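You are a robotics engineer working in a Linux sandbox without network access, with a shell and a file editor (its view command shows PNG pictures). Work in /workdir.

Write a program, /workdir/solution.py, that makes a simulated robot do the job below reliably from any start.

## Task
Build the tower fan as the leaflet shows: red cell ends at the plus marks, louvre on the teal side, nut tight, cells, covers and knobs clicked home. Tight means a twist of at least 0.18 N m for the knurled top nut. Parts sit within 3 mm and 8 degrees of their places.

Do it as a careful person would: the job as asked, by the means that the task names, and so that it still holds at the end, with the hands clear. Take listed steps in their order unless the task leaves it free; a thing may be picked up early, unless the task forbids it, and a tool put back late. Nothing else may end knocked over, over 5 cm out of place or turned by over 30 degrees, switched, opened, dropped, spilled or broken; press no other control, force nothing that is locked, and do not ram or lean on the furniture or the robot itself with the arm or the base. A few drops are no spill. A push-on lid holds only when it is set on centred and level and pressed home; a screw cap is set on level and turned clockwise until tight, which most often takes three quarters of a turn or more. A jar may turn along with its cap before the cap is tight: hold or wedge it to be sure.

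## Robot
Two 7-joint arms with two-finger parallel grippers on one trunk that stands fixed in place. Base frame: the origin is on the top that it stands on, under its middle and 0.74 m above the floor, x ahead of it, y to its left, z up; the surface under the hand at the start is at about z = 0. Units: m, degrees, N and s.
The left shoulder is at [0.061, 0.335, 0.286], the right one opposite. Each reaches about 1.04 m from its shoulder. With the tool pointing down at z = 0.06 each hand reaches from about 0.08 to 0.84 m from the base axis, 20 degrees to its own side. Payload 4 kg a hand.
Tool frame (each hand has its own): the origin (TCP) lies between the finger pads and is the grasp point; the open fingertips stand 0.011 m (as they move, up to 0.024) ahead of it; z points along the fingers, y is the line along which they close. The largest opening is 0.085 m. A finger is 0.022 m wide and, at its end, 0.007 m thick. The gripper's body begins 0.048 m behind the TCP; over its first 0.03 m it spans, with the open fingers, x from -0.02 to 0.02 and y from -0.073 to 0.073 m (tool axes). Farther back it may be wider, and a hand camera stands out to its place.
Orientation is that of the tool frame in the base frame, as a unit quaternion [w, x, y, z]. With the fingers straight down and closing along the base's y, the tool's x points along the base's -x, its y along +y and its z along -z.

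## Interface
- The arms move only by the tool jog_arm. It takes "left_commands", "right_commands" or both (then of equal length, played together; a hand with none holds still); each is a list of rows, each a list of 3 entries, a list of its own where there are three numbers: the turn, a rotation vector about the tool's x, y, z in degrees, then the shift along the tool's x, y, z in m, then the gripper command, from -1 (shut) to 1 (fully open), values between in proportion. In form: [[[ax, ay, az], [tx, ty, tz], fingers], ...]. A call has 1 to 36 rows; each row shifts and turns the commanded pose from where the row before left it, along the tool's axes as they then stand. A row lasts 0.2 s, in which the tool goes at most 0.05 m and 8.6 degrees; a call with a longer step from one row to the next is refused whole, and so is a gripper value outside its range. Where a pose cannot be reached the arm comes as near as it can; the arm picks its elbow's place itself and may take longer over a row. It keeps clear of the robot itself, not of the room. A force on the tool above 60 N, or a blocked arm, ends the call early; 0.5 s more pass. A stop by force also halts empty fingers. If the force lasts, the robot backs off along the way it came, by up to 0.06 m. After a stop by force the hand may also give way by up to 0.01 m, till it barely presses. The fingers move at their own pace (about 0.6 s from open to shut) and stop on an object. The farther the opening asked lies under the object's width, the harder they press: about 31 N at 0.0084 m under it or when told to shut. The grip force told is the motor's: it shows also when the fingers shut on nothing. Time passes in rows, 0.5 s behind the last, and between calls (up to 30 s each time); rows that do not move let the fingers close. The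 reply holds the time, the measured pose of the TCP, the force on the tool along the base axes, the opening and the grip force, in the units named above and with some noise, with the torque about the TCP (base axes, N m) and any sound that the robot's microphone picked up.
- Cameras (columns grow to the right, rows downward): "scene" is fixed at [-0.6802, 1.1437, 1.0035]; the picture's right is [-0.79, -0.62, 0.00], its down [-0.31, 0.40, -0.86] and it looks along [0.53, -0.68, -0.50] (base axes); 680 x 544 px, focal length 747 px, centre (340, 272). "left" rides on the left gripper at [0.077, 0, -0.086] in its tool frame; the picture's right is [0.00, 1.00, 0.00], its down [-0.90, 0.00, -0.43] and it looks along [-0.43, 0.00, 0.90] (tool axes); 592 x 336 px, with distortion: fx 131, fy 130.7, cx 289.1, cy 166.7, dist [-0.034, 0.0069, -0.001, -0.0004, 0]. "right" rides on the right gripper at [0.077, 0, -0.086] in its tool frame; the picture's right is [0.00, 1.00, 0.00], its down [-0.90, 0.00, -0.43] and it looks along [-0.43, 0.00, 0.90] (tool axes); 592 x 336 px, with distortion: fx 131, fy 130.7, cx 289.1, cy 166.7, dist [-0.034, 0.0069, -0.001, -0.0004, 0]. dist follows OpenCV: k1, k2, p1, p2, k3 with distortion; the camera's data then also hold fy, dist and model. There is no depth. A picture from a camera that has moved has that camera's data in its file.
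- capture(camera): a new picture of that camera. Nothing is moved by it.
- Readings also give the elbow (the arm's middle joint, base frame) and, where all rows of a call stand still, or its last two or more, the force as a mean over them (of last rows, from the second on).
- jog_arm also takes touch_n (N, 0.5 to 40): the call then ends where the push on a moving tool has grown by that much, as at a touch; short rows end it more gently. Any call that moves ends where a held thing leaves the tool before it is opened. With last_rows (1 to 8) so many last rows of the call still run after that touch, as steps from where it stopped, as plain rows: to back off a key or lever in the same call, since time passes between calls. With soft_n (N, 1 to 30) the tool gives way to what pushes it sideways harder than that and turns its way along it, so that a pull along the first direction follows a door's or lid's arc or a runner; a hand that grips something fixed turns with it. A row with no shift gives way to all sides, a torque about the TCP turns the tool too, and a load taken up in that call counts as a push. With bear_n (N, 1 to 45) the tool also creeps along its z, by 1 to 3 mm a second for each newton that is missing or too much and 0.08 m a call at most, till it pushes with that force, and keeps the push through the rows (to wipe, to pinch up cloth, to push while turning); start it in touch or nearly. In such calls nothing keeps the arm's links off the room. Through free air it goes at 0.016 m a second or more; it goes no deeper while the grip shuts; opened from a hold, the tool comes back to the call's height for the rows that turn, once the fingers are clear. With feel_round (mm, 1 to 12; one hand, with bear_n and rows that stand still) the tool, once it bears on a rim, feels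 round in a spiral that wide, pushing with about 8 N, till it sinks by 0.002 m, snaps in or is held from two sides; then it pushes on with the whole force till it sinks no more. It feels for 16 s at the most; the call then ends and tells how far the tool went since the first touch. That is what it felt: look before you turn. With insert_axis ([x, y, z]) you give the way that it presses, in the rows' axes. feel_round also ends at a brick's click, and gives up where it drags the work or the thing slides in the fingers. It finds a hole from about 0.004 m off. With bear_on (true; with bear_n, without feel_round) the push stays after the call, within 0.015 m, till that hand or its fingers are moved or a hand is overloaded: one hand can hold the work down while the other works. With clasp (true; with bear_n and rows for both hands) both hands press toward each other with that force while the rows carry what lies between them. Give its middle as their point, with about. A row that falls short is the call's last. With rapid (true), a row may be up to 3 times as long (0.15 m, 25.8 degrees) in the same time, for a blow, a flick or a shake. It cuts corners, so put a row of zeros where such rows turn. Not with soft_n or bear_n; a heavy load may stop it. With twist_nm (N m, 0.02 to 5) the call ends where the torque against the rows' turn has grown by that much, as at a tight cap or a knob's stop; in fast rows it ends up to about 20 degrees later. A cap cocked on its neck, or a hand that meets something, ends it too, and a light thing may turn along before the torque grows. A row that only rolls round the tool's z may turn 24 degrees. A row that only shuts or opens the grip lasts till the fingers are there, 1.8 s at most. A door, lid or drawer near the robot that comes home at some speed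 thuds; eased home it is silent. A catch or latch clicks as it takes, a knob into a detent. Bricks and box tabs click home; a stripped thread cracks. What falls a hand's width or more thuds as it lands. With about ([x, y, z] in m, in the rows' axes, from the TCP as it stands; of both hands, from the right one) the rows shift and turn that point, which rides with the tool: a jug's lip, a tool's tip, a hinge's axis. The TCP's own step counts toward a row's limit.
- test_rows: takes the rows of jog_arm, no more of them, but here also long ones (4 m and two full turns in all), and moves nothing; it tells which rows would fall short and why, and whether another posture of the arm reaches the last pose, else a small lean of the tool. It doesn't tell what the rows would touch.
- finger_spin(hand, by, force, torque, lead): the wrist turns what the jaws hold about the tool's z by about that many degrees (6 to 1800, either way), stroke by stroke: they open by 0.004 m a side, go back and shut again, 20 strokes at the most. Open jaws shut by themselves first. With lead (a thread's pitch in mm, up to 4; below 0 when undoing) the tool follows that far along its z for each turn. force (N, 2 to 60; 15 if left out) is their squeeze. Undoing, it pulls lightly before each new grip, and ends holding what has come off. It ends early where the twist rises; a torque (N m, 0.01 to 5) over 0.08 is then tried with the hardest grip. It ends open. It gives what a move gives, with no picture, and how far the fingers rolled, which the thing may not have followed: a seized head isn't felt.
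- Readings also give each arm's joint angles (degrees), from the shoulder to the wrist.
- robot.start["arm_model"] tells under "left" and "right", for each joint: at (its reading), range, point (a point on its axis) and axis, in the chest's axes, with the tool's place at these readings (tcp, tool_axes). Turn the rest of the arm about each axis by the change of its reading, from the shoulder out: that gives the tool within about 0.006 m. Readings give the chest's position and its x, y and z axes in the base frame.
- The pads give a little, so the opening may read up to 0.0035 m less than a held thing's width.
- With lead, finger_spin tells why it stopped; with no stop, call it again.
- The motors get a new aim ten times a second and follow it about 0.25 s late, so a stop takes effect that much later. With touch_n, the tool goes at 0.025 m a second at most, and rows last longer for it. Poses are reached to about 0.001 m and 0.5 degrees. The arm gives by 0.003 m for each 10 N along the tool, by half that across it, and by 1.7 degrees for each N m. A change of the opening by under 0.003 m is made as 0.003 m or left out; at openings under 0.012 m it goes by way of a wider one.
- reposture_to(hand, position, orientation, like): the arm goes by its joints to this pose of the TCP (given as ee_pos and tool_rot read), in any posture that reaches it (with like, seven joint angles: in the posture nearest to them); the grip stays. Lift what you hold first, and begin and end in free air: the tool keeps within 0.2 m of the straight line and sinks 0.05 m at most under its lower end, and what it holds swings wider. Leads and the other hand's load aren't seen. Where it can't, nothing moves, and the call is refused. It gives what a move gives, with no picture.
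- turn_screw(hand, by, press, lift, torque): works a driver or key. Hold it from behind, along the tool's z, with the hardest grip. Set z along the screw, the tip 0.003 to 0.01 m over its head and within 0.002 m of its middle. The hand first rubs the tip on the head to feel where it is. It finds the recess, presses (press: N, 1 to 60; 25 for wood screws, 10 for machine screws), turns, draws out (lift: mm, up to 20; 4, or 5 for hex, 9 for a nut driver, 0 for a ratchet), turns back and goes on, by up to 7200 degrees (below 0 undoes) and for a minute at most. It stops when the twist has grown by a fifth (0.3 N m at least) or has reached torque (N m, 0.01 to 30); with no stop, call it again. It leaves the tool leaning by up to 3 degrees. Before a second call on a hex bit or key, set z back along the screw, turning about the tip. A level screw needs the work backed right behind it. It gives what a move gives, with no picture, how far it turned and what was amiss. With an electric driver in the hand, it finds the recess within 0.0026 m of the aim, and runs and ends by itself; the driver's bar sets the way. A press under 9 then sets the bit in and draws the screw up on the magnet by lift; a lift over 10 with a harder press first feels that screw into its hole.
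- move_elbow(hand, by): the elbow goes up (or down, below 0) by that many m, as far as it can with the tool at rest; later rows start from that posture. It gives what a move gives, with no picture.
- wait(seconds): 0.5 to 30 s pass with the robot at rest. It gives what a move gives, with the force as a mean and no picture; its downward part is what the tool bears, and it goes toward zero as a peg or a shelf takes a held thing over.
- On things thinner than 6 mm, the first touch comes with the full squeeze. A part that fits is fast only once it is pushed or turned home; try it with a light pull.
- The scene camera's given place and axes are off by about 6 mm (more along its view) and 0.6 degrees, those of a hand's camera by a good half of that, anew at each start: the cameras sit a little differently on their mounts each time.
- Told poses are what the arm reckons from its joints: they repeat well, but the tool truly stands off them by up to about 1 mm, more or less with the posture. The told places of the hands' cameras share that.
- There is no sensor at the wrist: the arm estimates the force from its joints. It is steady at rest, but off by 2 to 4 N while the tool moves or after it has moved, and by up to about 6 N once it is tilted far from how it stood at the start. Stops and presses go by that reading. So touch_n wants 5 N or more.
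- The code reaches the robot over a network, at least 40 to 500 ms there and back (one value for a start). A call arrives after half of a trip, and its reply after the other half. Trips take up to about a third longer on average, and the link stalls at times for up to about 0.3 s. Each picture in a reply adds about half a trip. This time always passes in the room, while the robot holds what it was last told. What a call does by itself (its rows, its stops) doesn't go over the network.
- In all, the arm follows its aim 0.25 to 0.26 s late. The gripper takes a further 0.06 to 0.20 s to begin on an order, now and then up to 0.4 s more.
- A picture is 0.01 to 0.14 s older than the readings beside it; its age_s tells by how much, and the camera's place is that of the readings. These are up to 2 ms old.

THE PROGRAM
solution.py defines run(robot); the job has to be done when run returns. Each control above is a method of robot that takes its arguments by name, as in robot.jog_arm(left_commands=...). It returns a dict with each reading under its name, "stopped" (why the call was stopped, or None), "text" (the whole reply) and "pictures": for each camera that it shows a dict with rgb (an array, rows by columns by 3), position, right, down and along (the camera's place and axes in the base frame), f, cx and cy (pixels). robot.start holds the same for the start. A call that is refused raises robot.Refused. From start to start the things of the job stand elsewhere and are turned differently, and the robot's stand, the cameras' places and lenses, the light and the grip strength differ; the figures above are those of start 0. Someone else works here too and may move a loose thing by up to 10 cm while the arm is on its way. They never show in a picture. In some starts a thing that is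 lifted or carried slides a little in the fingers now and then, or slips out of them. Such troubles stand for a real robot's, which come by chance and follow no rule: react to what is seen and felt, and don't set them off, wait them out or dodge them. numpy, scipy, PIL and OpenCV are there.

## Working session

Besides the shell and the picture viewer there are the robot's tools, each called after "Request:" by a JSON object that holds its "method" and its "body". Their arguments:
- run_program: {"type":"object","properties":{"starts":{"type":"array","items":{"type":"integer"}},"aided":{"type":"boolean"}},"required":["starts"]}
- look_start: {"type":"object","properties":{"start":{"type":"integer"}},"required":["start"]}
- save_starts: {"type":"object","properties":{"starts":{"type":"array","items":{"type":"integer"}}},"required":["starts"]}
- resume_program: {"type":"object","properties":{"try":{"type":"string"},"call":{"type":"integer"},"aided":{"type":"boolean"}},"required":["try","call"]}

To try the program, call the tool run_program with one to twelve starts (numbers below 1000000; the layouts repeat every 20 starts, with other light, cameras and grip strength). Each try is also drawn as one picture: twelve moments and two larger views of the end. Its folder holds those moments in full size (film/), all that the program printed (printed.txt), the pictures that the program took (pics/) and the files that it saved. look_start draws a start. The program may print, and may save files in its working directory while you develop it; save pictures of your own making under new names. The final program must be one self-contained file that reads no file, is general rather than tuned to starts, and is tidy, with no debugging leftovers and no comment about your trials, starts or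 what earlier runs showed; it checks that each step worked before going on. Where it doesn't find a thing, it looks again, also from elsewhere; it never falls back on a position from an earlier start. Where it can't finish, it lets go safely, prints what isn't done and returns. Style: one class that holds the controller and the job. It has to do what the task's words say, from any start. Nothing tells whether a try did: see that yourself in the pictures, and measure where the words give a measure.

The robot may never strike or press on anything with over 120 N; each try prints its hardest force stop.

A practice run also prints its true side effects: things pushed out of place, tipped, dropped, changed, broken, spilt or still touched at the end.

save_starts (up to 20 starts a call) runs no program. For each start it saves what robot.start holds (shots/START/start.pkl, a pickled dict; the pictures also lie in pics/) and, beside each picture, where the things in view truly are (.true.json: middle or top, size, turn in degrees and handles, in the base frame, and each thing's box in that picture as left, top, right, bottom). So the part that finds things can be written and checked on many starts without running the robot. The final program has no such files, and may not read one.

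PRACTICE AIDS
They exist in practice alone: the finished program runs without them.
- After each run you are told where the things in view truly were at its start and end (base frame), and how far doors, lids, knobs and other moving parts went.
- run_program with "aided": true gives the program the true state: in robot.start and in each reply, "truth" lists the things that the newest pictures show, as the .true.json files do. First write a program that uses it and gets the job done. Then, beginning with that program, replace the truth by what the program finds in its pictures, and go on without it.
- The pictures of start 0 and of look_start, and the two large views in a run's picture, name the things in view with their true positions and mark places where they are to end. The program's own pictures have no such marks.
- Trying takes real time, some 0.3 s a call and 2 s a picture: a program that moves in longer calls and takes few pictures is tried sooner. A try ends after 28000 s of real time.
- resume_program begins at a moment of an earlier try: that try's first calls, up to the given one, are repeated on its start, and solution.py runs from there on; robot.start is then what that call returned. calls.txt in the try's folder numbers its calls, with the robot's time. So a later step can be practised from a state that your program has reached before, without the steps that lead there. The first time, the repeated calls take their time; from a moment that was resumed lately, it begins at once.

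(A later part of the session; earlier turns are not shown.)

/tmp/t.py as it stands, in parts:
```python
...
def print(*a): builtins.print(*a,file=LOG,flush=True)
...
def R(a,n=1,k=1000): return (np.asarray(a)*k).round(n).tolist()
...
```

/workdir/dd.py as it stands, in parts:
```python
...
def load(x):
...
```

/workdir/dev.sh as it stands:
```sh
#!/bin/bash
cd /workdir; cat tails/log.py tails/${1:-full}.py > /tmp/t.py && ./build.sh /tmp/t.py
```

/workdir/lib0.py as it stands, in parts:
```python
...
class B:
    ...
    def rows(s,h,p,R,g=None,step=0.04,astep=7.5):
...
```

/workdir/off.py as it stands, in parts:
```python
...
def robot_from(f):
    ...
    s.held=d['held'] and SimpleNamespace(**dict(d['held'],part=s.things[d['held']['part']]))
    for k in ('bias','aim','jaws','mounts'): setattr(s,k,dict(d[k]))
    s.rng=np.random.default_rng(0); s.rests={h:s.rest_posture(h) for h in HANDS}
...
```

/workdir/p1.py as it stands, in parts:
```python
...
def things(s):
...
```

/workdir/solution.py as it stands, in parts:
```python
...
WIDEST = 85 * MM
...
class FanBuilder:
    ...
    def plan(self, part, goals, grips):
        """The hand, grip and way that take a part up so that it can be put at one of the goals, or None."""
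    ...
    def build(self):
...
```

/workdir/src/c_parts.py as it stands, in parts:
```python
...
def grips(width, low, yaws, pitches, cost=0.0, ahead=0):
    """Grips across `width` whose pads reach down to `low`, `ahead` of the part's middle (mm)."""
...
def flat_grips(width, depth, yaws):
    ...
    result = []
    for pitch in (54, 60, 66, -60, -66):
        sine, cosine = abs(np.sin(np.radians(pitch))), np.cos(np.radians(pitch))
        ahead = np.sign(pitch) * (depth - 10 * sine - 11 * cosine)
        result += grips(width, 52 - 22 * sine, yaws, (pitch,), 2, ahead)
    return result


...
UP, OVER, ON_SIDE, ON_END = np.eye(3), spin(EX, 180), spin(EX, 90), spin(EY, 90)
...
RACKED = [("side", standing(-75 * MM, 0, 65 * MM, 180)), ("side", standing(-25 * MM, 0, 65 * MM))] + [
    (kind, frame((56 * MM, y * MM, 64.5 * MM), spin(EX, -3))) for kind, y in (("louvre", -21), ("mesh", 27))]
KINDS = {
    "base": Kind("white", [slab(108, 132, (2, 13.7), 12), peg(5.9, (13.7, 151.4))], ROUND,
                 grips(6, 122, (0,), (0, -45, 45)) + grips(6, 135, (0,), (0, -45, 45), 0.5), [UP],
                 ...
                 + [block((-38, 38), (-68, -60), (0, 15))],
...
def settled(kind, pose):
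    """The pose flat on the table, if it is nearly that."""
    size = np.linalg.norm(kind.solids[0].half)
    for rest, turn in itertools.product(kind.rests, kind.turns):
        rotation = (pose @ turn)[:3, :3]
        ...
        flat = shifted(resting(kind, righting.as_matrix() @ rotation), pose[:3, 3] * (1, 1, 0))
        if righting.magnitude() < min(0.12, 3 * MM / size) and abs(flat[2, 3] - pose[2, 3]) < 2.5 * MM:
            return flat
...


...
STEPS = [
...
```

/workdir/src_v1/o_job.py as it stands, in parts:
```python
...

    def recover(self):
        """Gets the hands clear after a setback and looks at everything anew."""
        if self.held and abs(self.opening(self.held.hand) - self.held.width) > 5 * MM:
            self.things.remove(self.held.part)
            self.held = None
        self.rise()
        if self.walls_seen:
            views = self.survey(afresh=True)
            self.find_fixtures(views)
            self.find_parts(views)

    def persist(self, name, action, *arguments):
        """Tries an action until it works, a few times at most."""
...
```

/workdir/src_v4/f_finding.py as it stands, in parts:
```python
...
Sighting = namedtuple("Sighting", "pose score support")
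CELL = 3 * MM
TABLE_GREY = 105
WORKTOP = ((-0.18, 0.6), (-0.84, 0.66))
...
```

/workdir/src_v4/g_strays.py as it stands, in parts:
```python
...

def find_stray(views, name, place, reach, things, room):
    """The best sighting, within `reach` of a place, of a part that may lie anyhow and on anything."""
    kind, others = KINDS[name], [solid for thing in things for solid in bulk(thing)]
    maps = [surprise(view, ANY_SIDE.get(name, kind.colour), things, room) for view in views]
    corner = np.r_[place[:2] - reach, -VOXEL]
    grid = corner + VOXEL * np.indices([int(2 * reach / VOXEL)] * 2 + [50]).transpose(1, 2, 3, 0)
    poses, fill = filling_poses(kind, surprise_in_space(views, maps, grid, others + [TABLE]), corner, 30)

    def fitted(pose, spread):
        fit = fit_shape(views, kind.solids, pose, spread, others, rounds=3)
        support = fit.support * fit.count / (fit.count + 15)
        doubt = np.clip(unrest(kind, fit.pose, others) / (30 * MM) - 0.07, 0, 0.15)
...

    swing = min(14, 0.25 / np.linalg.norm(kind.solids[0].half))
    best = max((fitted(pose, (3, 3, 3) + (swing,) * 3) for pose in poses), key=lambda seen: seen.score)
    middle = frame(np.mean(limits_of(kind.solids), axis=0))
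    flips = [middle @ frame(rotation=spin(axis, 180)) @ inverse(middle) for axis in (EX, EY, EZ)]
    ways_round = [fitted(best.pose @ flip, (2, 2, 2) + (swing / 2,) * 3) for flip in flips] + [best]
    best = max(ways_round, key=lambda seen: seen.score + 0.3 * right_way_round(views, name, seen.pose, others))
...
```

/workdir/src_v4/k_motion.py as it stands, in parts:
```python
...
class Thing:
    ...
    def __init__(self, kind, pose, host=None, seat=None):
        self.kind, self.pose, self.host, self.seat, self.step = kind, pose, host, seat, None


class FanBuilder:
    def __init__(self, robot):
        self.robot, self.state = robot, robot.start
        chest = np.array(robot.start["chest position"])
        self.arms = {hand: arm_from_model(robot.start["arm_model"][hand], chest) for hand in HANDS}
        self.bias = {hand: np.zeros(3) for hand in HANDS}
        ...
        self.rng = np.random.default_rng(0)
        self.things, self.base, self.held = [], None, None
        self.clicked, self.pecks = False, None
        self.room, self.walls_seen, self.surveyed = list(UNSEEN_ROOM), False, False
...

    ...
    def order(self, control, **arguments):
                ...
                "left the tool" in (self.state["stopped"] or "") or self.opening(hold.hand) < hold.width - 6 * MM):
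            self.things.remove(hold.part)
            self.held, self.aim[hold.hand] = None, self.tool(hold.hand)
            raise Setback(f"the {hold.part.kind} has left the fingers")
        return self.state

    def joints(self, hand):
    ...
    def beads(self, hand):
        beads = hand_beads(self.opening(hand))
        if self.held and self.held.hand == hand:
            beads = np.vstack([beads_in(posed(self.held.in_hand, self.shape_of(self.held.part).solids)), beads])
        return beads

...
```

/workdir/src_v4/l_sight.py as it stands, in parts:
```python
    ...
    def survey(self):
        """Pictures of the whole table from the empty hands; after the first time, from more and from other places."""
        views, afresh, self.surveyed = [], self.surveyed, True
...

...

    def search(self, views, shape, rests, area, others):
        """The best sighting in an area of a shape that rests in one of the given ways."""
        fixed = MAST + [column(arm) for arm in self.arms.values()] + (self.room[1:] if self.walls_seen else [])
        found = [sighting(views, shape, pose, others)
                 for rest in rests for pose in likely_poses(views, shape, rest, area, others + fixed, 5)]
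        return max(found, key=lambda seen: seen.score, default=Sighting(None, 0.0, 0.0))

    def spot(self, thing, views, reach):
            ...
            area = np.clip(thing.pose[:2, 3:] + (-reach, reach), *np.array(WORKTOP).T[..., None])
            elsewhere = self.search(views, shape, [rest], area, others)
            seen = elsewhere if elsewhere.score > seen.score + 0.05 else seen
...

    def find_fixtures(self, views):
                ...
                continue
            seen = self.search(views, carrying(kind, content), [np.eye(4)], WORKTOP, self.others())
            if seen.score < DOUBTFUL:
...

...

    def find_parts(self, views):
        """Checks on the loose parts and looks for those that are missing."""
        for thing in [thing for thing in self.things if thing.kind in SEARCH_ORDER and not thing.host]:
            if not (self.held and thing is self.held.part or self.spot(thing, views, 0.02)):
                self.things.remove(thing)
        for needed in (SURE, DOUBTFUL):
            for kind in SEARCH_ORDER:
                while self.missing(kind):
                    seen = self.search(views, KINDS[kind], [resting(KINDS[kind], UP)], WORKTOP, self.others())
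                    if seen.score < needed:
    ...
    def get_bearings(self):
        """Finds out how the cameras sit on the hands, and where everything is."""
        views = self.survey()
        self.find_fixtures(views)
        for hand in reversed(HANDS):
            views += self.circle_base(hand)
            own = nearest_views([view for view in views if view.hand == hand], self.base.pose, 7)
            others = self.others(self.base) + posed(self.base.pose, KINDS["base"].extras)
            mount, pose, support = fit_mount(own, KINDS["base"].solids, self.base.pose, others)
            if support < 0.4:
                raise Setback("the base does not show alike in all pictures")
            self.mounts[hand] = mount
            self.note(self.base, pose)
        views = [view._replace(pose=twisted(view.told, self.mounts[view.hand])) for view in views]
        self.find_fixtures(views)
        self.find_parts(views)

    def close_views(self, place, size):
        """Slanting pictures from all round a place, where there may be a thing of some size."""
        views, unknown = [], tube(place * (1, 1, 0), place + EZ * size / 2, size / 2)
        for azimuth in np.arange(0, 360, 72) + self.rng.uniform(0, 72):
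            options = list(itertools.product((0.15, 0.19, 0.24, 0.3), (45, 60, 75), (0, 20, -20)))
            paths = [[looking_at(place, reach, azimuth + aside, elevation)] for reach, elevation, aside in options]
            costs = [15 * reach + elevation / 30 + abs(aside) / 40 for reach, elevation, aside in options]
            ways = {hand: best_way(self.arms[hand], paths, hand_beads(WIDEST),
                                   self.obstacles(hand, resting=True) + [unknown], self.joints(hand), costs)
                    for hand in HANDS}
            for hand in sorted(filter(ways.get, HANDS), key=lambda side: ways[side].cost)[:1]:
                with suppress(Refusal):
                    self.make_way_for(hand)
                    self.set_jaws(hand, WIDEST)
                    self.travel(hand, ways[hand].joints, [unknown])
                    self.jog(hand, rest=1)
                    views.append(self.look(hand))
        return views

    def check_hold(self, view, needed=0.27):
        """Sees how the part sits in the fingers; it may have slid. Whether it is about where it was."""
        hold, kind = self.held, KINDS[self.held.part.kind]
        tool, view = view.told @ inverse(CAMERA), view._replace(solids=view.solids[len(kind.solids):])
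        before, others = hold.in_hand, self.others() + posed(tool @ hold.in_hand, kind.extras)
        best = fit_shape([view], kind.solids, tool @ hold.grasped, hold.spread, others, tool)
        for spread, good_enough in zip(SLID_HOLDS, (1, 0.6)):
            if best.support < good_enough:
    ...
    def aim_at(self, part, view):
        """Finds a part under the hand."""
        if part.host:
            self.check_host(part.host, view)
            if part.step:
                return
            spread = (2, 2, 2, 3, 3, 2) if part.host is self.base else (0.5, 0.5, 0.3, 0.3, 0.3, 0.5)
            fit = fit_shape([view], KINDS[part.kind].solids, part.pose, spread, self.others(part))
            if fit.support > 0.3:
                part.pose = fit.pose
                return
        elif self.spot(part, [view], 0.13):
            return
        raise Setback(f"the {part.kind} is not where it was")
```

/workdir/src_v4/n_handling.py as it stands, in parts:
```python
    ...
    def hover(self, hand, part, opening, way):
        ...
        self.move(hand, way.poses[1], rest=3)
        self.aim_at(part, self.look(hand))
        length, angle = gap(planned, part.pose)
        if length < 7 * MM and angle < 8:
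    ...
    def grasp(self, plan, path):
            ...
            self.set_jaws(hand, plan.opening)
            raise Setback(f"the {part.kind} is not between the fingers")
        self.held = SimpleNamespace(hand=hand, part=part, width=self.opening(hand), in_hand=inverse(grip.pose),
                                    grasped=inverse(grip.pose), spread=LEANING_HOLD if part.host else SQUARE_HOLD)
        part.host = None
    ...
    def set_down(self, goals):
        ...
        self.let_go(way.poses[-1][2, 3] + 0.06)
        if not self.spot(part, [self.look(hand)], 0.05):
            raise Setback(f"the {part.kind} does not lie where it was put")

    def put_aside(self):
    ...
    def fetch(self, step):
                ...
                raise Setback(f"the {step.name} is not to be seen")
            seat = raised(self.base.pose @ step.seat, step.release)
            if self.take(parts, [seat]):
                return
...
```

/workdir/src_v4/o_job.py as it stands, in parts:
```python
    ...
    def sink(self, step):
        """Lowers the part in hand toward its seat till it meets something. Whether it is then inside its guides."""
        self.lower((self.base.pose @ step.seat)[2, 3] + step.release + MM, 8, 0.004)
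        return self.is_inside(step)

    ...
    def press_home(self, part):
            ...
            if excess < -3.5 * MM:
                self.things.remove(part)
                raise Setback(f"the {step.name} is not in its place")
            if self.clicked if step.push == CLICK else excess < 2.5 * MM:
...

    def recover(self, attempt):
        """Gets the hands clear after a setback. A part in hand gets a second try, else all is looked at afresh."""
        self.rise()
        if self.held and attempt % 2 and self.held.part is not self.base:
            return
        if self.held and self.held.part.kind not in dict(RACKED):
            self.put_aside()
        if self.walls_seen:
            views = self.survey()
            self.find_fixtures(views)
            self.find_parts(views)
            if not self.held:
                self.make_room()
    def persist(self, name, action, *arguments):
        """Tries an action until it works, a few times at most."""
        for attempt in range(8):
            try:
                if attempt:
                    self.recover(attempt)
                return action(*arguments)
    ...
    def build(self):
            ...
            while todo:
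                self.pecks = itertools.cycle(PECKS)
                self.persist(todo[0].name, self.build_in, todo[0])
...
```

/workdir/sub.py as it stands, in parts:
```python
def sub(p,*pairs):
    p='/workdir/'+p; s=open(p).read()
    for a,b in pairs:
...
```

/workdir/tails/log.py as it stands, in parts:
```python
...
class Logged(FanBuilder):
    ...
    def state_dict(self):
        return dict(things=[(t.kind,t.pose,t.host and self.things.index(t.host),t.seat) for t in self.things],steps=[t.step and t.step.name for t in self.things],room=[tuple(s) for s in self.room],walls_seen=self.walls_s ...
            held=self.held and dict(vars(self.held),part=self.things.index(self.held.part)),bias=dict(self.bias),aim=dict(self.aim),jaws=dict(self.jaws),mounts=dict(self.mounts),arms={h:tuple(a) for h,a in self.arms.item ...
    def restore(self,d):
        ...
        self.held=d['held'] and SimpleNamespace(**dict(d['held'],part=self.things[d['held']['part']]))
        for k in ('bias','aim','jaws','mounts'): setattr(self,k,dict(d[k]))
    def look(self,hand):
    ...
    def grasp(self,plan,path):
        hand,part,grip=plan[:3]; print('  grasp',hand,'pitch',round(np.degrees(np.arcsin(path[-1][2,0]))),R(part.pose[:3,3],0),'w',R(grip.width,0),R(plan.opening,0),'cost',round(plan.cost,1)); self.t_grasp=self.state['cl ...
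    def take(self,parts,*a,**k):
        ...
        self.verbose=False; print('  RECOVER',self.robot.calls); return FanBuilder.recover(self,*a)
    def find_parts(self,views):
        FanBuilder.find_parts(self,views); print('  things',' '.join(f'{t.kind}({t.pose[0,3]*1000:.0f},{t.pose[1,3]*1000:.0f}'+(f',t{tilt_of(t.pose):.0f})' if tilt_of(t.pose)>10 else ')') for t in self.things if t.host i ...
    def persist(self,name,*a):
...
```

```bash
cd /workdir && cat > /tmp/e.py <<'E'
import sys; sys.path.insert(0,'/workdir')
from sub import sub
sub('src/c_parts.py',
('''    for pitch in (54, 60, 66, -60, -66):
        sine, cosine = abs(np.sin(np.radians(pitch))), np.cos(np.radians(pitch))
        ahead = np.sign(pitch) * (depth - 10 * sine - 11 * cosine)
        result += grips(width, 52 - 22 * sine, yaws, (pitch,), 2, ahead)
''','''    for pitch in (48, 56, 64, -28, -36, -46, -58):
        corner = 10 * abs(np.sin(np.radians(pitch))) + 11 * np.cos(np.radians(pitch))
        result += grips(width, 33, yaws, (pitch,), 2, np.sign(pitch) * (depth - corner))
'''))
sub('src/k_motion.py',
('''        self.kind, self.pose, self.host, self.seat, self.step = kind, pose, host, seat, None
''','''        self.kind, self.pose, self.host, self.seat, self.step = kind, pose, host, seat, None

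    @property
    def askew(self):
        """Whether it is a loose part that does not simply stand on the table."""
        height = self.pose[2, 3] - resting(KINDS[self.kind], UP)[2, 3]
        return self.kind in SEARCH_ORDER and not self.host and (tilt_of(self.pose) > 3 or abs(height) > 2 * MM)
'''),
('''        self.things, self.base, self.held = [], None, None
''','''        self.things, self.base, self.held, self.last_seen = [], None, None, {}
'''),
('''            self.things.remove(hold.part)
            self.held, self.aim[hold.hand] = None, self.tool(hold.hand)
            raise Setback(f"the {hold.part.kind} has left the fingers")
        return self.state
''','''            hold.part.pose = self.load_pose()
            self.held, self.aim[hold.hand] = None, self.tool(hold.hand)
            raise self.lost(hold.part, "has left the fingers")
        return self.state

    def lost(self, part, how):
        """Forgets a part but for where it was last. Gives the setback that tells of it."""
        if part.kind in SEARCH_ORDER:
            self.things.remove(part)
            self.last_seen[part.kind] = part.pose[:3, 3]
        return Setback(f"the {part.kind} {how}")
'''))
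sub('src/l_sight.py',
('''    def find_parts(self, views):
        """Checks on the loose parts and looks for those that are missing."""
        for thing in [thing for thing in self.things if thing.kind in SEARCH_ORDER and not thing.host]:
            if not (self.held and thing is self.held.part or self.spot(thing, views, 0.02)):
                self.things.remove(thing)
        for needed in (SURE, DOUBTFUL):
''','''    def find_parts(self, views):
        """Finds the loose parts, as they stand upright on the table."""
        for needed in (SURE, DOUBTFUL):
'''),
('''                while self.missing(kind):
                    seen = self.search(''','''                while self.missing(kind) and kind not in dict(RACKED):
                    seen = self.search('''),
('''        self.find_fixtures(views)
        self.find_parts(views)

''','''        self.find_fixtures(views)
        self.find_parts(views)
        self.find_lost_parts(views)

    def look_again(self):
        """Checks on everything on the table, and looks for what has got lost."""
        views = self.survey()
        self.find_fixtures(views)
        for part in [thing for thing in self.things if thing.kind in SEARCH_ORDER and not thing.host]:
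            if not (self.held and part is self.held.part) and (part.askew or not self.spot(part, views, 0.02)):
                self.lost(part, "")
        if not self.held:
            self.find_lost_parts(views)

    def find_lost_parts(self, views):
        """Looks from near by for each missing part, at the likeliest places first."""
        for name in [name for name in SEARCH_ORDER for _ in range(self.missing(name))]:
            kind = KINDS[name]
            for place in self.likely_places(name, views):
                seen = self.inspect(name, place)
                if seen.support > DOUBTFUL / 2 and np.linalg.norm((seen.pose[:3, 3] - place)[:2]) > 0.04:
                    seen = self.inspect(name, seen.pose[:3, 3])
                if seen.support > DOUBTFUL:
                    self.things.append(Thing(name, settled(kind, seen.pose)))
                    self.seat_if_in_place(self.things[-1])
                    break

    def likely_places(self, name, views):
        """Where to look for a missing part: where it seems to lie, where it was last, on the base and in the rack."""
        kind, others = KINDS[name], self.others()
        found = sorted((seen for rest in kind.rests
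                        for seen in self.sightings(views, kind, resting(kind, rest), WORKTOP, others)),
                       key=lambda seen: -seen.score)
        clues = [self.last_seen[name]] if name in self.last_seen else []
        clues += [thing.pose[:3, 3] for thing in self.things if thing.kind not in SEARCH_ORDER]
        places = []
        for place in ([seen.pose[:3, 3] for seen in found if seen.score > SURE] + clues
                      + [seen.pose[:3, 3] for seen in found]):
            if all(np.linalg.norm((place - other)[:2]) > 0.05 for other in places):
                places.append(np.r_[place[:2], 0.07 if clearance(others, place[None, None] * (1, 1, 0), np.zeros(1)) < 0.01 else 0.01])
        return places[:6]

    def inspect(self, name, place):
        """The best sighting of a part round a place, in pictures from near by."""
        views = self.close_views(place, 2 * np.linalg.norm(KINDS[name].solids[0].half))
        if len(views) < 2:
            return Sighting(None, 0.0, 0.0)
        seats = [self.base.pose @ step.seat for step in STEPS if step.kind == name and not self.seated(step)]
        return find_stray(views, name, place, seats, self.things, self.room[1:])

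    def seat_if_in_place(self, part):
        """Takes note of it if a part has fallen into its place."""
        for step in STEPS:
            if step.kind == part.kind != "nut" and not self.seated(step):
                for turn in KINDS[part.kind].turns:
                    off = inverse(self.base.pose @ step.seat) @ part.pose @ turn
                    if (np.abs(off[:3, 3]) < (3 * MM, 3 * MM, max(step.slack / 2, 3 * MM))).all() and gap(off, np.eye(4))[1] < 9:
                        return self.seat(part, step.seat, step)

'''),
('''    def search(self, views, shape, rests, area, others):
        """The best sighting in an area of a shape that rests in one of the given ways."""
        fixed = MAST + [column(arm) for arm in self.arms.values()] + (self.room[1:] if self.walls_seen else [])
        found = [sighting(views, shape, pose, others)
                 for rest in rests for pose in likely_poses(views, shape, rest, area, others + fixed, 5)]
        return max(found, key=lambda seen: seen.score, default=Sighting(None, 0.0, 0.0))
''','''    def sightings(self, views, shape, rest, area, others):
        """A few sightings in an area of a shape that rests in the given way."""
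        fixed = MAST + [column(arm) for arm in self.arms.values()] + (self.room[1:] if self.walls_seen else [])
        return [sighting(views, shape, pose, others) for pose in likely_poses(views, shape, rest, area, others + fixed, 5)]

    def search(self, *arguments):
        """The best of those sightings."""
        return max(self.sightings(*arguments), key=lambda seen: seen.score, default=UNSEEN)
'''),
('self.search(views, shape, [rest], area, others)','self.search(views, shape, rest, area, others)'),
('carrying(kind, content), [np.eye(4)], WORKTOP','carrying(kind, content), np.eye(4), WORKTOP'),
('KINDS[kind], [resting(KINDS[kind], UP)], WORKTOP','KINDS[kind], resting(KINDS[kind], UP), WORKTOP'),
('return Sighting(None, 0.0, 0.0)','return UNSEEN'),
('''        if part.host:
            self.check_host(part.host, view)
            if part.step:
                return
            spread = (2, 2, 2, 3, 3, 2) if part.host is self.base else (0.5, 0.5, 0.3, 0.3, 0.3, 0.5)
            fit = fit_shape([view], KINDS[part.kind].solids, part.pose, spread, self.others(part))
            if fit.support > 0.3:
                part.pose = fit.pose
                return
        elif self.spot(part, [view], 0.13):
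            return
        raise Setback(f"the {part.kind} is not where it was")
''','''        if part.host:
            self.check_host(part.host, view)
        if part.step:
            return
        if part.host or part.askew:
            spread = RACKED_SPREAD if part.host and part.host is not self.base else ASKEW_SPREAD
            fit = fit_shape([view], KINDS[part.kind].solids, part.pose, spread, self.others(part))
            if fit.support > DOUBTFUL:
                part.pose = fit.pose
                return
        elif self.spot(part, [view], 0.13):
            return
        raise self.lost(part, "is not where it was")
'''))
sub('src/f_finding.py',('''CELL = 3 * MM
''','''UNSEEN = Sighting(None, 0.0, 0.0)
CELL = 3 * MM
'''))
sub('src/k_motion.py',('''GIVE = ''','''# The same for a part that is to be taken up (the room's axes).
RACKED_SPREAD, ASKEW_SPREAD = (0.5, 0.5, 0.3, 0.3, 0.3, 0.5), (2, 2, 0.1, 0.1, 0.1, 3)
GIVE = '''))
sub('src/n_handling.py',
('''            raise Setback(f"the {part.kind} is not between the fingers")''','''            raise self.lost(part, "is not between the fingers")'''),
('''        if not self.spot(part, [self.look(hand)], 0.05):
            raise Setback(f"the {part.kind} does not lie where it was put")
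''','''        self.aim_at(part, self.look(hand))
'''),
('''            seat = raised(self.base.pose @ step.seat, step.release)
            if self.take(parts, [seat]):''','''            parts = [part for part in parts if part.askew or part.host is self.base] or parts
            seat = raised(self.base.pose @ step.seat, step.release)
            if self.take(parts, [seat]):'''))
sub('src/o_job.py',
('''                self.things.remove(part)
                raise Setback(f"the {step.name} is not in its place")''','''                raise self.lost(part, "is not in its place")'''),
('''            views = self.survey()
            self.find_fixtures(views)
            self.find_parts(views)
''','''            self.look_again()
'''))
E
python /tmp/e.py; grep -n "self.things.remove" src/*.py
```

```text
src/k_motion.py:79:            self.things.remove(part)
```

```bash
cd /workdir && cat > /tmp/e.py <<'E'
import sys; sys.path.insert(0,'/workdir')
from sub import sub
sub('src/g_strays.py',
('''def find_stray(views, name, place, reach, things, room):
    """The best sighting, within `reach` of a place, of a part that may lie anyhow and on anything."""''',
'''def find_stray(views, name, place, guesses, things, room):
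    """The best sighting, round a place or at a guessed pose, of a part that may lie anyhow and on anything."""'''),
('''    corner = np.r_[place[:2] - reach, -VOXEL]
    grid = corner + VOXEL * np.indices([int(2 * reach / VOXEL)] * 2 + [50]).transpose(1, 2, 3, 0)
''','''    corner = np.r_[place[:2] - 32 * VOXEL, -VOXEL]
    grid = corner + VOXEL * np.indices((65, 65, 50)).transpose(1, 2, 3, 0)
'''),
('''    def fitted(pose, spread):
        fit = fit_shape(views, kind.solids, pose, spread, others, rounds=3)
''','''    spread = np.repeat((3, min(14, 0.25 / np.linalg.norm(kind.solids[0].half))), 3)

    def fitted(pose, share=1.0):
        fit = fit_shape(views, kind.solids, pose, share * spread, others, rounds=3)
'''),
('''    swing = min(14, 0.25 / np.linalg.norm(kind.solids[0].half))
    best = max((fitted(pose, (3, 3, 3) + (swing,) * 3) for pose in poses), key=lambda seen: seen.score)
''','''    found = sorted(map(fitted, poses + guesses), key=lambda seen: -seen.score)
    found += [fitted(frame(seen.pose[:3, 3], spin(EZ, yaw_of(seen.pose)) @ rest)) for seen in found[:2] for rest in kind.rests]
    best = max(found, key=lambda seen: seen.score)
    for jolt in DRAWS[-12:] * spread * np.repeat((MM, np.radians(1)), 3):
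        best = max(best, fitted(twisted(best.pose, jolt)), key=lambda seen: seen.score)
'''),
('''fitted(best.pose @ flip, (2, 2, 2) + (swing / 2,) * 3) for''','''fitted(best.pose @ flip, 0.6) for'''))
sub('src/k_motion.py',
('''    def lost(self, part, how):
        """Forgets a part but for where it was last. Gives the setback that tells of it."""
        if part.kind in SEARCH_ORDER:
            self.things.remove(part)
            self.last_seen[part.kind] = part.pose[:3, 3]
        return''','''    def forget(self, part):
        """Forgets a part, but for where it was last."""
        if part.kind in SEARCH_ORDER:
            self.things.remove(part)
            self.last_seen[part.kind] = part.pose[:3, 3]

    def lost(self, part, how):
        """Forgets a part, and gives the setback that tells why."""
        self.forget(part)
        return'''))
sub('src/l_sight.py',
('''            if not (self.held and part is self.held.part) and (part.askew or not self.spot(part, views, 0.02)):
                self.lost(part, "")
        if not self.held:
            self.find_lost_parts(views)
''','''            if part.askew or not self.spot(part, views, 0.02):
                self.forget(part)
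        self.find_lost_parts(views)
'''),
('''            if self.held and self.held.hand == hand:
                continue
''',''),
('from the empty hands; after','from both hands; after'),
('np.linalg.norm((seen.pose[:3, 3] - place)[:2]) > 0.04','np.linalg.norm(seen.pose[:3, 3] - place) > 0.05'),
('''                places.append(np.r_[place[:2], 0.07 if clearance(others, place[None, None] * (1, 1, 0), np.zeros(1)) < 0.01 else 0.01])
''','''                is_taken = any(distance(solid, place * (1, 1, 0)) < 0.01 for solid in others)
                places.append(np.r_[place[:2], 0.07 if is_taken else 0.01])
'''))
sub('src/n_handling.py',('''spread=LEANING_HOLD if part.host else SQUARE_HOLD)''','''spread=LEANING_HOLD if part.host or part.askew else SQUARE_HOLD,
                                    setbacks=0)'''))
sub('src/o_job.py',
('''    def recover(self, attempt):
        """Gets the hands clear after a setback. A part in hand gets a second try, else all is looked at afresh."""
        self.rise()
        if self.held and attempt % 2 and self.held.part is not self.base:
            return
        if self.held and self.held.part.kind not in dict(RACKED):
            self.put_aside()
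        if self.walls_seen:
            self.look_again()
            if not self.held:
                self.make_room()
''','''    def recover(self):
        """Gets the hands clear after a setback. A part in hand gets two more tries, else all is looked at afresh."""
        self.rise()
        if self.held:
            self.held.setbacks += 1
            if self.held.setbacks < 3 and self.held.part is not self.base:
                return
            self.put_aside()
        if self.walls_seen:
            self.look_again()
            self.make_room()
'''),
('''range(8):
            try:
                if attempt:
                    self.recover(attempt)''','''range(12):
            try:
                if attempt:
                    self.recover()'''),
('self.pecks = itertools.cycle(PECKS)','self.clicked, self.pecks = False, itertools.cycle(PECKS)'))
E
python /tmp/e.py; cat > st.py <<'E'
exec(open('/workdir/dd.py').read())
sel=sys.argv[1].split(','); part=int(sys.argv[2]); ims=[]
for i,x in list(enumerate(D))[part::2] if part<2 else enumerate(D):
    if not(x.kind in sel or str(i) in sel or sel==['all']): continue
    s,V=load(x); t=time.time(); K=KINDS[x.kind]
    seats=[s.base.pose@q.seat for q in STEPS if q.kind==x.kind and not s.seated(q)]
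    f=find_stray(V,x.kind,x.c+(.01,-.01,0),seats,s.things,s.room[1:]); p=settled(K,f.pose)
    tl=tilt_of(p); dy=(yaw_of(p)-x.yaw+180)%360-180
    print(i,x.kind,'z%.0f'%(x.c[2]*1000),'s%.2f sup%.2f'%(f.score,f.support),'e',*[int(e) for e in R(p[:3,3]-x.c,0)],'t%.0f/%.0f'%(tl,x.tilt),'dy%.0f'%dy if not is_round(K.solids[0]) or x.kind=='cell' else '','*' if p is not f.pose else '','%.0fs'%(time.time()-t),flush=True)
    pickle.dump(f.pose,open(f'/tmp/st{i}.pk','wb'))
E
export OMP_NUM_THREADS=1 OPENBLAS_NUM_THREADS=1; (timeout 570 python st.py all 0 > /tmp/c0 2>&1 & timeout 570 python st.py all 1 > /tmp/c1 2>&1; wait); cat /tmp/c0 /tmp/c1 | sort -k2,2
```

```text
18 cell z9 s0.78 sup0.47 e 1 0 0 t0/106 dy-1 * 11s
19 cell z9 s0.83 sup0.55 e 1 1 0 t0/176 dy0 * 10s
20 cover z11 s0.80 sup0.46 e 1 0 1 t174/180 dy180  8s
21 cover z11 s0.92 sup0.55 e 1 -1 0 t0/0 dy0 * 8s
48 cover z11 s0.95 sup0.63 e -1 0 0 t180/180 dy180 * 13s
49 cover z11 s0.92 sup0.62 e -1 0 2 t174/180 dy-0  10s
6 cover z15 s1.01 sup0.65 e 2 0 0 t90/90 dy-0 * 11s
7 cover z15 s0.83 sup0.62 e 1 -2 0 t90/90 dy0 * 12s
10 drum z16 s0.82 sup0.45 e 1 1 0 t0/0  * 8s
22 drum z20 s0.85 sup0.48 e 0 -1 -1 t90/90  * 7s
23 drum z16 s0.87 sup0.50 e 0 0 0 t0/0  * 10s
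50 drum z20 s0.91 sup0.54 e 1 0 -1 t90/90  * 8s
51 drum z16 s0.95 sup0.58 e 0 0 0 t0/0  * 8s
52 drum z16 s0.97 sup0.61 e 0 1 0 t0/0  * 8s
9 drum z20 s0.81 sup0.45 e 1 -1 -1 t90/90  * 11s
1 knob z7 s0.85 sup0.53 e -1 1 0 t0/0  * 13s
17 knob z8 s0.85 sup0.50 e -32 92 -1 t0/90  * 10s
28 knob z7 s-0.05 sup0.01 e -72 -131 1 t149/0   11s
29 knob z7 s0.86 sup0.56 e 0 0 0 t0/0  * 9s
35 knob z7 s0.96 sup0.61 e -2 -1 0 t0/0  * 8s
36 knob z7 s0.98 sup0.63 e -1 -1 0 t0/0  * 8s
4 knob z7 s0.83 sup0.49 e -1 0 0 t0/0  * 9s
43 knob z7 s0.97 sup0.62 e -1 0 0 t180/180  * 14s
44 knob z8 s0.79 sup0.53 e 1 -2 0 t90/90  * 12s
46 knob z8 s0.86 sup0.51 e -1 -1 0 t90/90  * 9s
47 knob z8 s0.93 sup0.58 e -1 -2 0 t90/90  * 10s
5 knob z8 s0.82 sup0.47 e -1 1 0 t90/90  * 9s
59 knob z7 s0.99 sup0.63 e 0 0 0 t0/0  * 10s
13 louvre z2 s1.10 sup0.75 e 1 1 0 t90/90 dy-180 * 8s
26 louvre z2 s1.09 sup0.73 e 0 0 0 t90/90 dy-0 * 8s
32 louvre z2 s1.00 sup0.66 e -1 -1 0 t90/90 dy0 * 9s
38 louvre z11 s0.95 sup0.68 e 1 0 1 t90/90 dy-0  12s
55 louvre z2 s1.10 sup0.75 e -1 0 0 t90/90 dy0 * 8s
14 mesh z19 s1.21 sup0.90 e 0 -2 0 t90/90 dy0  11s
27 mesh z2 s1.11 sup0.89 e 0 -1 0 t90/90 dy180 * 6s
39 mesh z2 s1.12 sup0.91 e 1 0 0 t90/90 dy0 * 8s
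56 mesh z2 s1.04 sup0.90 e 0 1 0 t90/90 dy-0 * 10s
8 motor z9 s0.68 sup0.55 e 1 0 0 t0/0  * 8s
0 nut z150 s0.69 sup0.58 e -1 0 1 t3/0   14s
16 nut z12 s0.60 sup0.35 e 1 1 1 t67/60   9s
3 nut z13 s0.57 sup0.37 e -2 0 -1 t90/90  * 14s
34 nut z10 s0.74 sup0.49 e -2 0 0 t0/0  * 10s
41 nut z13 s0.53 sup0.41 e 1 0 -1 t90/90  * 9s
42 nut z150 s0.68 sup0.56 e -1 1 1 t3/0   15s
45 nut z150 s0.73 sup0.60 e -1 -1 1 t1/0   14s
58 nut z13 s0.59 sup0.42 e 0 0 -1 t90/90  * 9s
15 plate z11 s1.15 sup0.77 e 0 -2 0 t0/0 dy-180 * 11s
2 plate z11 s1.03 sup0.65 e 0 0 0 t0/0 dy0 * 12s
33 plate z11 s0.83 sup0.63 e -1 0 0 t0/0 dy180 * 7s
40 plate z11 s1.01 sup0.63 e 0 -1 0 t0/0 dy180 * 11s
57 plate z30 s0.85 sup0.52 e -19 -9 -17 t5/56 dy1  7s
11 side z5 s1.07 sup0.70 e 0 -2 0 t90/90 dy-158 * 13s
12 side z5 s1.01 sup0.67 e 2 -1 0 t90/90 dy25 * 11s
24 side z5 s1.14 sup0.78 e 0 -1 0 t90/90 dy105 * 12s
25 side z5 s1.13 sup0.77 e 1 -1 0 t90/90 dy-13 * 11s
30 side z5 s1.09 sup0.76 e -1 1 0 t90/90 dy109 * 15s
31 side z27 s0.80 sup0.69 e -1 0 0 t90/90 dy-1 * 12s
37 side z24 s1.12 sup0.78 e 1 0 0 t90/90 dy0  16s
53 side z5 s1.14 sup0.79 e 0 0 0 t90/90 dy-19 * 12s
54 side z5 s1.15 sup0.84 e 0 1 0 t90/90 dy-92 * 13s
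```

```bash
cd /workdir && cat > /tmp/e.py <<'E'
import sys; sys.path.insert(0,'/workdir')
from sub import sub
sub('src/c_parts.py',('''    size = np.linalg.norm(kind.solids[0].half)
    for rest, turn''','''    for rest, turn'''),('righting.magnitude() < min(0.12, 3 * MM / size) and','righting.magnitude() < np.radians(9) and'))
sub('tails/log.py',
('''    def find_parts(self,views):
        FanBuilder.find_parts(self,views); print(''','''    def inspect(self,name,place):
        self.tag='close'; f=FanBuilder.inspect(self,name,place); print('  INSPECT',self.robot.calls,name,R(place,0),'sup %.2f'%f.support,f.pose is not None and (R(f.pose[:3,3],0),self.err(name,f.pose))); return f
    def find_lost_parts(self,views):
        FanBuilder.find_lost_parts(self,views); print('''),
("jaws=dict(self.jaws),mounts","jaws=dict(self.jaws),last_seen=dict(self.last_seen),mounts"),
("        for k in ('bias','aim','jaws','mounts'): setattr(self,k,dict(d[k]))","        for k in ('bias','aim','jaws','mounts','last_seen'): setattr(self,k,dict(d.get(k,{})))"),
("'pitch',round(np.degrees(np.arcsin(path[-1][2,0]))),","'pitch',round(np.degrees(np.arcsin(path[-1][2,0]))),'/',round(np.degrees(np.arcsin(grip.pose[2,0]))),"))
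sub('off.py',("for k in ('bias','aim','jaws','mounts'): setattr(s,k,dict(d[k]))","for k in ('bias','aim','jaws','mounts','last_seen'): setattr(s,k,dict(d.get(k,{})))"))
E
python /tmp/e.py; cat > tails/forced.py <<'E'
class Forced(Logged):
    fuse=None; dropped=()
    def grasp(self,plan,path):
        Logged.grasp(self,plan,path); k=plan.part.kind
        if k not in self.dropped and self.drng.random()<CHANCE.get(k,0): self.fuse=int(self.drng.integers(1,4)); self.dropped+=(k,)
    def let_go(self,*a):
        self.fuse=None; return Logged.let_go(self,*a)
    def order(self,control,**a):
        if self.fuse is not None and self.held and control=='jog_arm' and self.held.hand+'_commands' in a:
            self.fuse-=1
            if self.fuse<=0:
                self.fuse=None; h=self.held; rows=a[h.hand+'_commands']; k=int(self.drng.integers(0,max(len(rows)-3,1)))
                for r in rows[k:]: r[2]=min(1,2*(h.width+0.012)/WIDEST-1)
                rows+=[[[0,0,0],[0,0,0],rows[-1][2]]]*min(4,36-len(rows))
                self.state=self.robot.jog_arm(**a); h.part.pose=self.load_pose(); self.held=None; self.aim[h.hand]=self.tool(h.hand)
                print('  FORCED',self.robot.calls,h.part.kind,R(h.part.pose[:3,3],0)); raise self.lost(h.part,'was dropped')
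        return Logged.order(self,control,**a)
CHANCE=dict(cell=.25,cover=.35,motor=.4,drum=.3,side=.4,louvre=.5,mesh=.5,plate=.4,nut=.6,knob=.4)
def run(robot):
    s=Forced(Spy(robot)); s.drng=np.random.default_rng(int(robot.start['pictures']['scene']['rgb'].astype(int).sum()))
    try: s.build(); print('END',s.robot.calls,s.state['clock'])
    except Exception: print(traceback.format_exc()); raise
E
./dev.sh forced && python -m pyflakes solution.py | head; ./seg.sh 016_start61 "first knob" 14 200;  ./seg.sh 016_start76 "second side" 14 200
```

```text
== first knob call 450 clock 1160.2 cpu 59
  aim 457 knob [0.75] [0.75] moved [-1.1, 0.8, -0.0] err [78.4, -74.1, 0.0] yaw 0 t 0.0/0
  grasp right pitch -36 [176.0, -507.0, 7.0] w 16.0 32.0 cost 2.2
  hold 466 [0.39, 0.4, 0.41] 22 moved [-0.8, -0.1, -0.3] [0.0, -0.0, -0.0] err [-46.6, 253.7, 185.5] yaw 0 t 0.0/0 |nom [-46.1, 253.8, 184.8] yaw 0 t 0.0/0
  tower 466 0.77 284 moved [1.3, -1.0, 0.4] err [1.1, -0.4, 0.9] yaw 0.3 t 0.0/0
  hold 469 [0.55, 0.59] 15 moved [-0.8, 0.2, -0.1] [-0.1, -0.1, 0.0] err [-45.6, 252.6, 155.3] yaw 0 t 0.1/0 |nom [-45.1, 253.0, 154.7] yaw 0 t 0.0/0
  tower 469 0.77 314 moved [-0.2, 0.1, 0.2] err [0.9, -0.3, 1.1] yaw 0.2 t 0.0/0
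  home 147.6
  # 471   [61.6, -175.1, 185.5] z 163.1 F [-0.4, 1.5, 0.2] Tz 0.13 w 0.0151 | 
  # 472  touch_n: 8 [61.6, -175.4, 175.2] z 152.8 F [0.0, 1.1, 0.6] Tz -0.03 w 0.0151 |  TOUCH
  # 473  bear_n: 12, feel_round: 4 [49.5, -177.6, 172.7] z 150.4 F [2.3, -6.1, 11.3] Tz 0.02 w 0.0151 |  went: [-0.0117, -0.0019, 0.0017]
  # 474  touch_n: 8 [49.7, -178.1, 171.6] z 149.3 F [2.6, -7.3, 15.5] Tz 0.06 w 0.0151 |  heard: snap
first knob: the right hand fell short
  RECOVER 476
== second side call 387 clock 768.6 cpu 69
  rack 390 0.68 328 moved [0.4, -0.6, -0.2] 
  aim 390 side [0.68, 0.69] [] moved [0.5, -0.8, -0.1] err [-0.4, 0.8, 0.8] yaw -0.7 t 0.2/0
  grasp right pitch 0 [364.0, -382.0, 66.0] w 54.0 70.0 cost 0.6
  hold 398 [0.45, 0.45] 126 moved [0.7, -0.7, 0.4] [0.8, 1.8, -0.2] err [-0.5, 0.1, 9.5] yaw 0.0 t 1.8/1 |nom [-1.1, 0.8, 9.9] yaw -0.2 t 0.1/1
  tower 398 0.65 214 moved [-0.1, 0.1, 0.1] err [0.4, 0.7, 0.2] yaw -0.2 t 0.0/0
  # 400  touch_n: 10 [188.3, -106.5, 147.8] z 96.8 F [0.8, 0.2, 0.9] Tz 0.05 w 0.0541 |  TOUCH
second side: the right hand was stopped: stopped in row 6 (right hand): the force on the tool changed by as much as was asked; the commanded pose now lies on the rows line, as far along as the tool go
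  RECOVER 400
  hold 405 [0.47, 0.47] 127 moved [0.7, -0.6, 0.1] [0.7, 1.6, -0.2] err [-0.8, -0.5, 9.7] yaw -0.3 t 0.1/2 |nom [-1.3, 0.3, 9.9] yaw -0.5 t 1.9/2
  tower 405 0.61 224 moved [0.1, 1.1, 0.2] err [0.4, 1.8, 0.4] yaw -0.2 t 0.0/0
  # 407  touch_n: 10 [189.1, -105.6, 147.7] z 96.6 F [2.1, 1.2, 1.1] Tz 0.07 w 0.0541 |  TOUCH
second side: the right hand was stopped: stopped in row 6 (right hand): the force on the tool changed by as much as was asked; the commanded pose now lies on the rows line, as far along as the tool go
  RECOVER 407
python3.13: No module named pyflakes
```

```bash
cd /workdir && cat ins.py; python ins.py 016 knob | cut -c1-190
```

```text
import sys,re,glob
# ins.py RUN kind : per insertion, last in-hand/tower errors in base axes, heights
import numpy as np
for f in sorted(glob.glob(f'runs/{sys.argv[1]}*/log.txt')):
    cur=None; rows=[]
    for l in open(f):
        if l.startswith('=='): cur=l.split(' call')[0][3:]
        if not cur or sys.argv[2] not in cur: continue
        if l.startswith('  grasp'): g=l.split()[3]
        if l.startswith('  hold'): h=l
        if l.startswith('  tower'): t=l
        if l.startswith('  home'):
            home=float(l.split()[1]); v=lambda s:np.array(eval(re.search(r'err (\[.*?\])',s)[1]))
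            try: e=v(t)-v(h)
            except TypeError: e=np.zeros(3)
            import pickle
            c=pickle.load(open(glob.glob(f[:-7]+'cap_%04d*'%int(t.split()[1]))[0],'rb')); B=[p for k,p,_,_ in c['things'] if k=='base'][0]
            rows.append(f"\n{f[14:16]} {cur[:3]} p{g} off {(e@B[:3,:3]).round(1).tolist()}")
        m=re.match(r"  # \d+ \w+ (\{.*?\}).* z ([\d.]+) F",l)
        if m and rows: 
            w=re.search(r'touch: (\[.*?\])',l); rows.append(f" {'f' if 'feel' in m[1] else ''}{float(m[2])-home:.1f}{(np.array(eval(w[1]))@B[:3,:3]*1000)[:2].round(0).astype(int).tolist() if w else ''}")
        if l.startswith('  pressed'): rows.append(f" P{l.split()[4]}{l.split()[6][0]}")
    print(''.join(rows),end='')

61 fir p-36 off [70.4, 247.3, -154.2] 15.5 5.2 f2.8[11, -3] 1.7 P1.0T
61 sec p-36 off [-1.6, 0.9, 0.4] 15.1 6.7 f0.6[1, 0] 0.6 P1.4T
62 fir p-24 off [0.9, -0.1, -0.2] 14.7 7.0 f1.4[12, -4] 1.4 P-0.5T
62 sec p-24 off [51.4, -1.0, -14.5] 14.1 2.1 P-0.2T
64 fir p-24 off [-2.2, 0.2, 1.5] 15.1 5.6 f-0.7[0, 0] -0.5 P-0.7T
64 sec p-24 off [-0.2, 0.1, 0.4] 15.1 1.7 P-0.8T
66 fir p-24 off [-0.4, -0.5, 0.9] 14.6 1.0 P-0.3T
66 sec p-24 off [52.1, -1.4, -14.5] 15.0 5.9 f0.0[0, 0] -0.1 P-0.3T
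67 fir p-24 off [-151.3, -451.6, -154.7] 15.1 5.9 f-0.6[-1, 0] -0.5 P-0.1T
67 sec p-24 off [1.4, -0.3, 1.1] 15.3 0.6 P0.5T
70 fir p-24 off [1.6, -0.5, 0.9] 14.4 6.6 f0.5[-2, 1] 0.6 P1.2F P0.1T
70 sec p24 off [51.6, -1.1, -14.5] 15.2 5.3 f3.3[-8, 6] 2.7 P-1.6T
71 fir p-24 off [-100.8, -343.6, -155.0] 15.8 6.2 f0.5[0, 0] 0.5 P-1.0T
71 sec p-24 off [0.9, -1.1, 1.2] 15.3 0.8 P-1.4T
76 fir p-24 off [-1.1, -0.6, 1.2] 15.3 5.4 f-0.6[0, 0] -0.5 P0.2T
76 sec p-12 off [52.1, -0.6, -14.9] 14.5 5.1 f-1.1[-1, 0] -1.0 P-0.9T
```

```bash
cd /workdir && cat > /tmp/e.py <<'E'
import sys; sys.path.insert(0,'/workdir')
from sub import sub
sub('src/o_job.py',('''        self.lower((self.base.pose @ step.seat)[2, 3] + step.release + MM, 8, 0.004)
''','''        self.lower((self.base.pose @ step.seat)[2, 3] + step.release + MM, FIRM if step.kind == "knob" else 8, 0.004)
'''))
E
python /tmp/e.py; ./dev.sh forced
```

```text
(no output)
```

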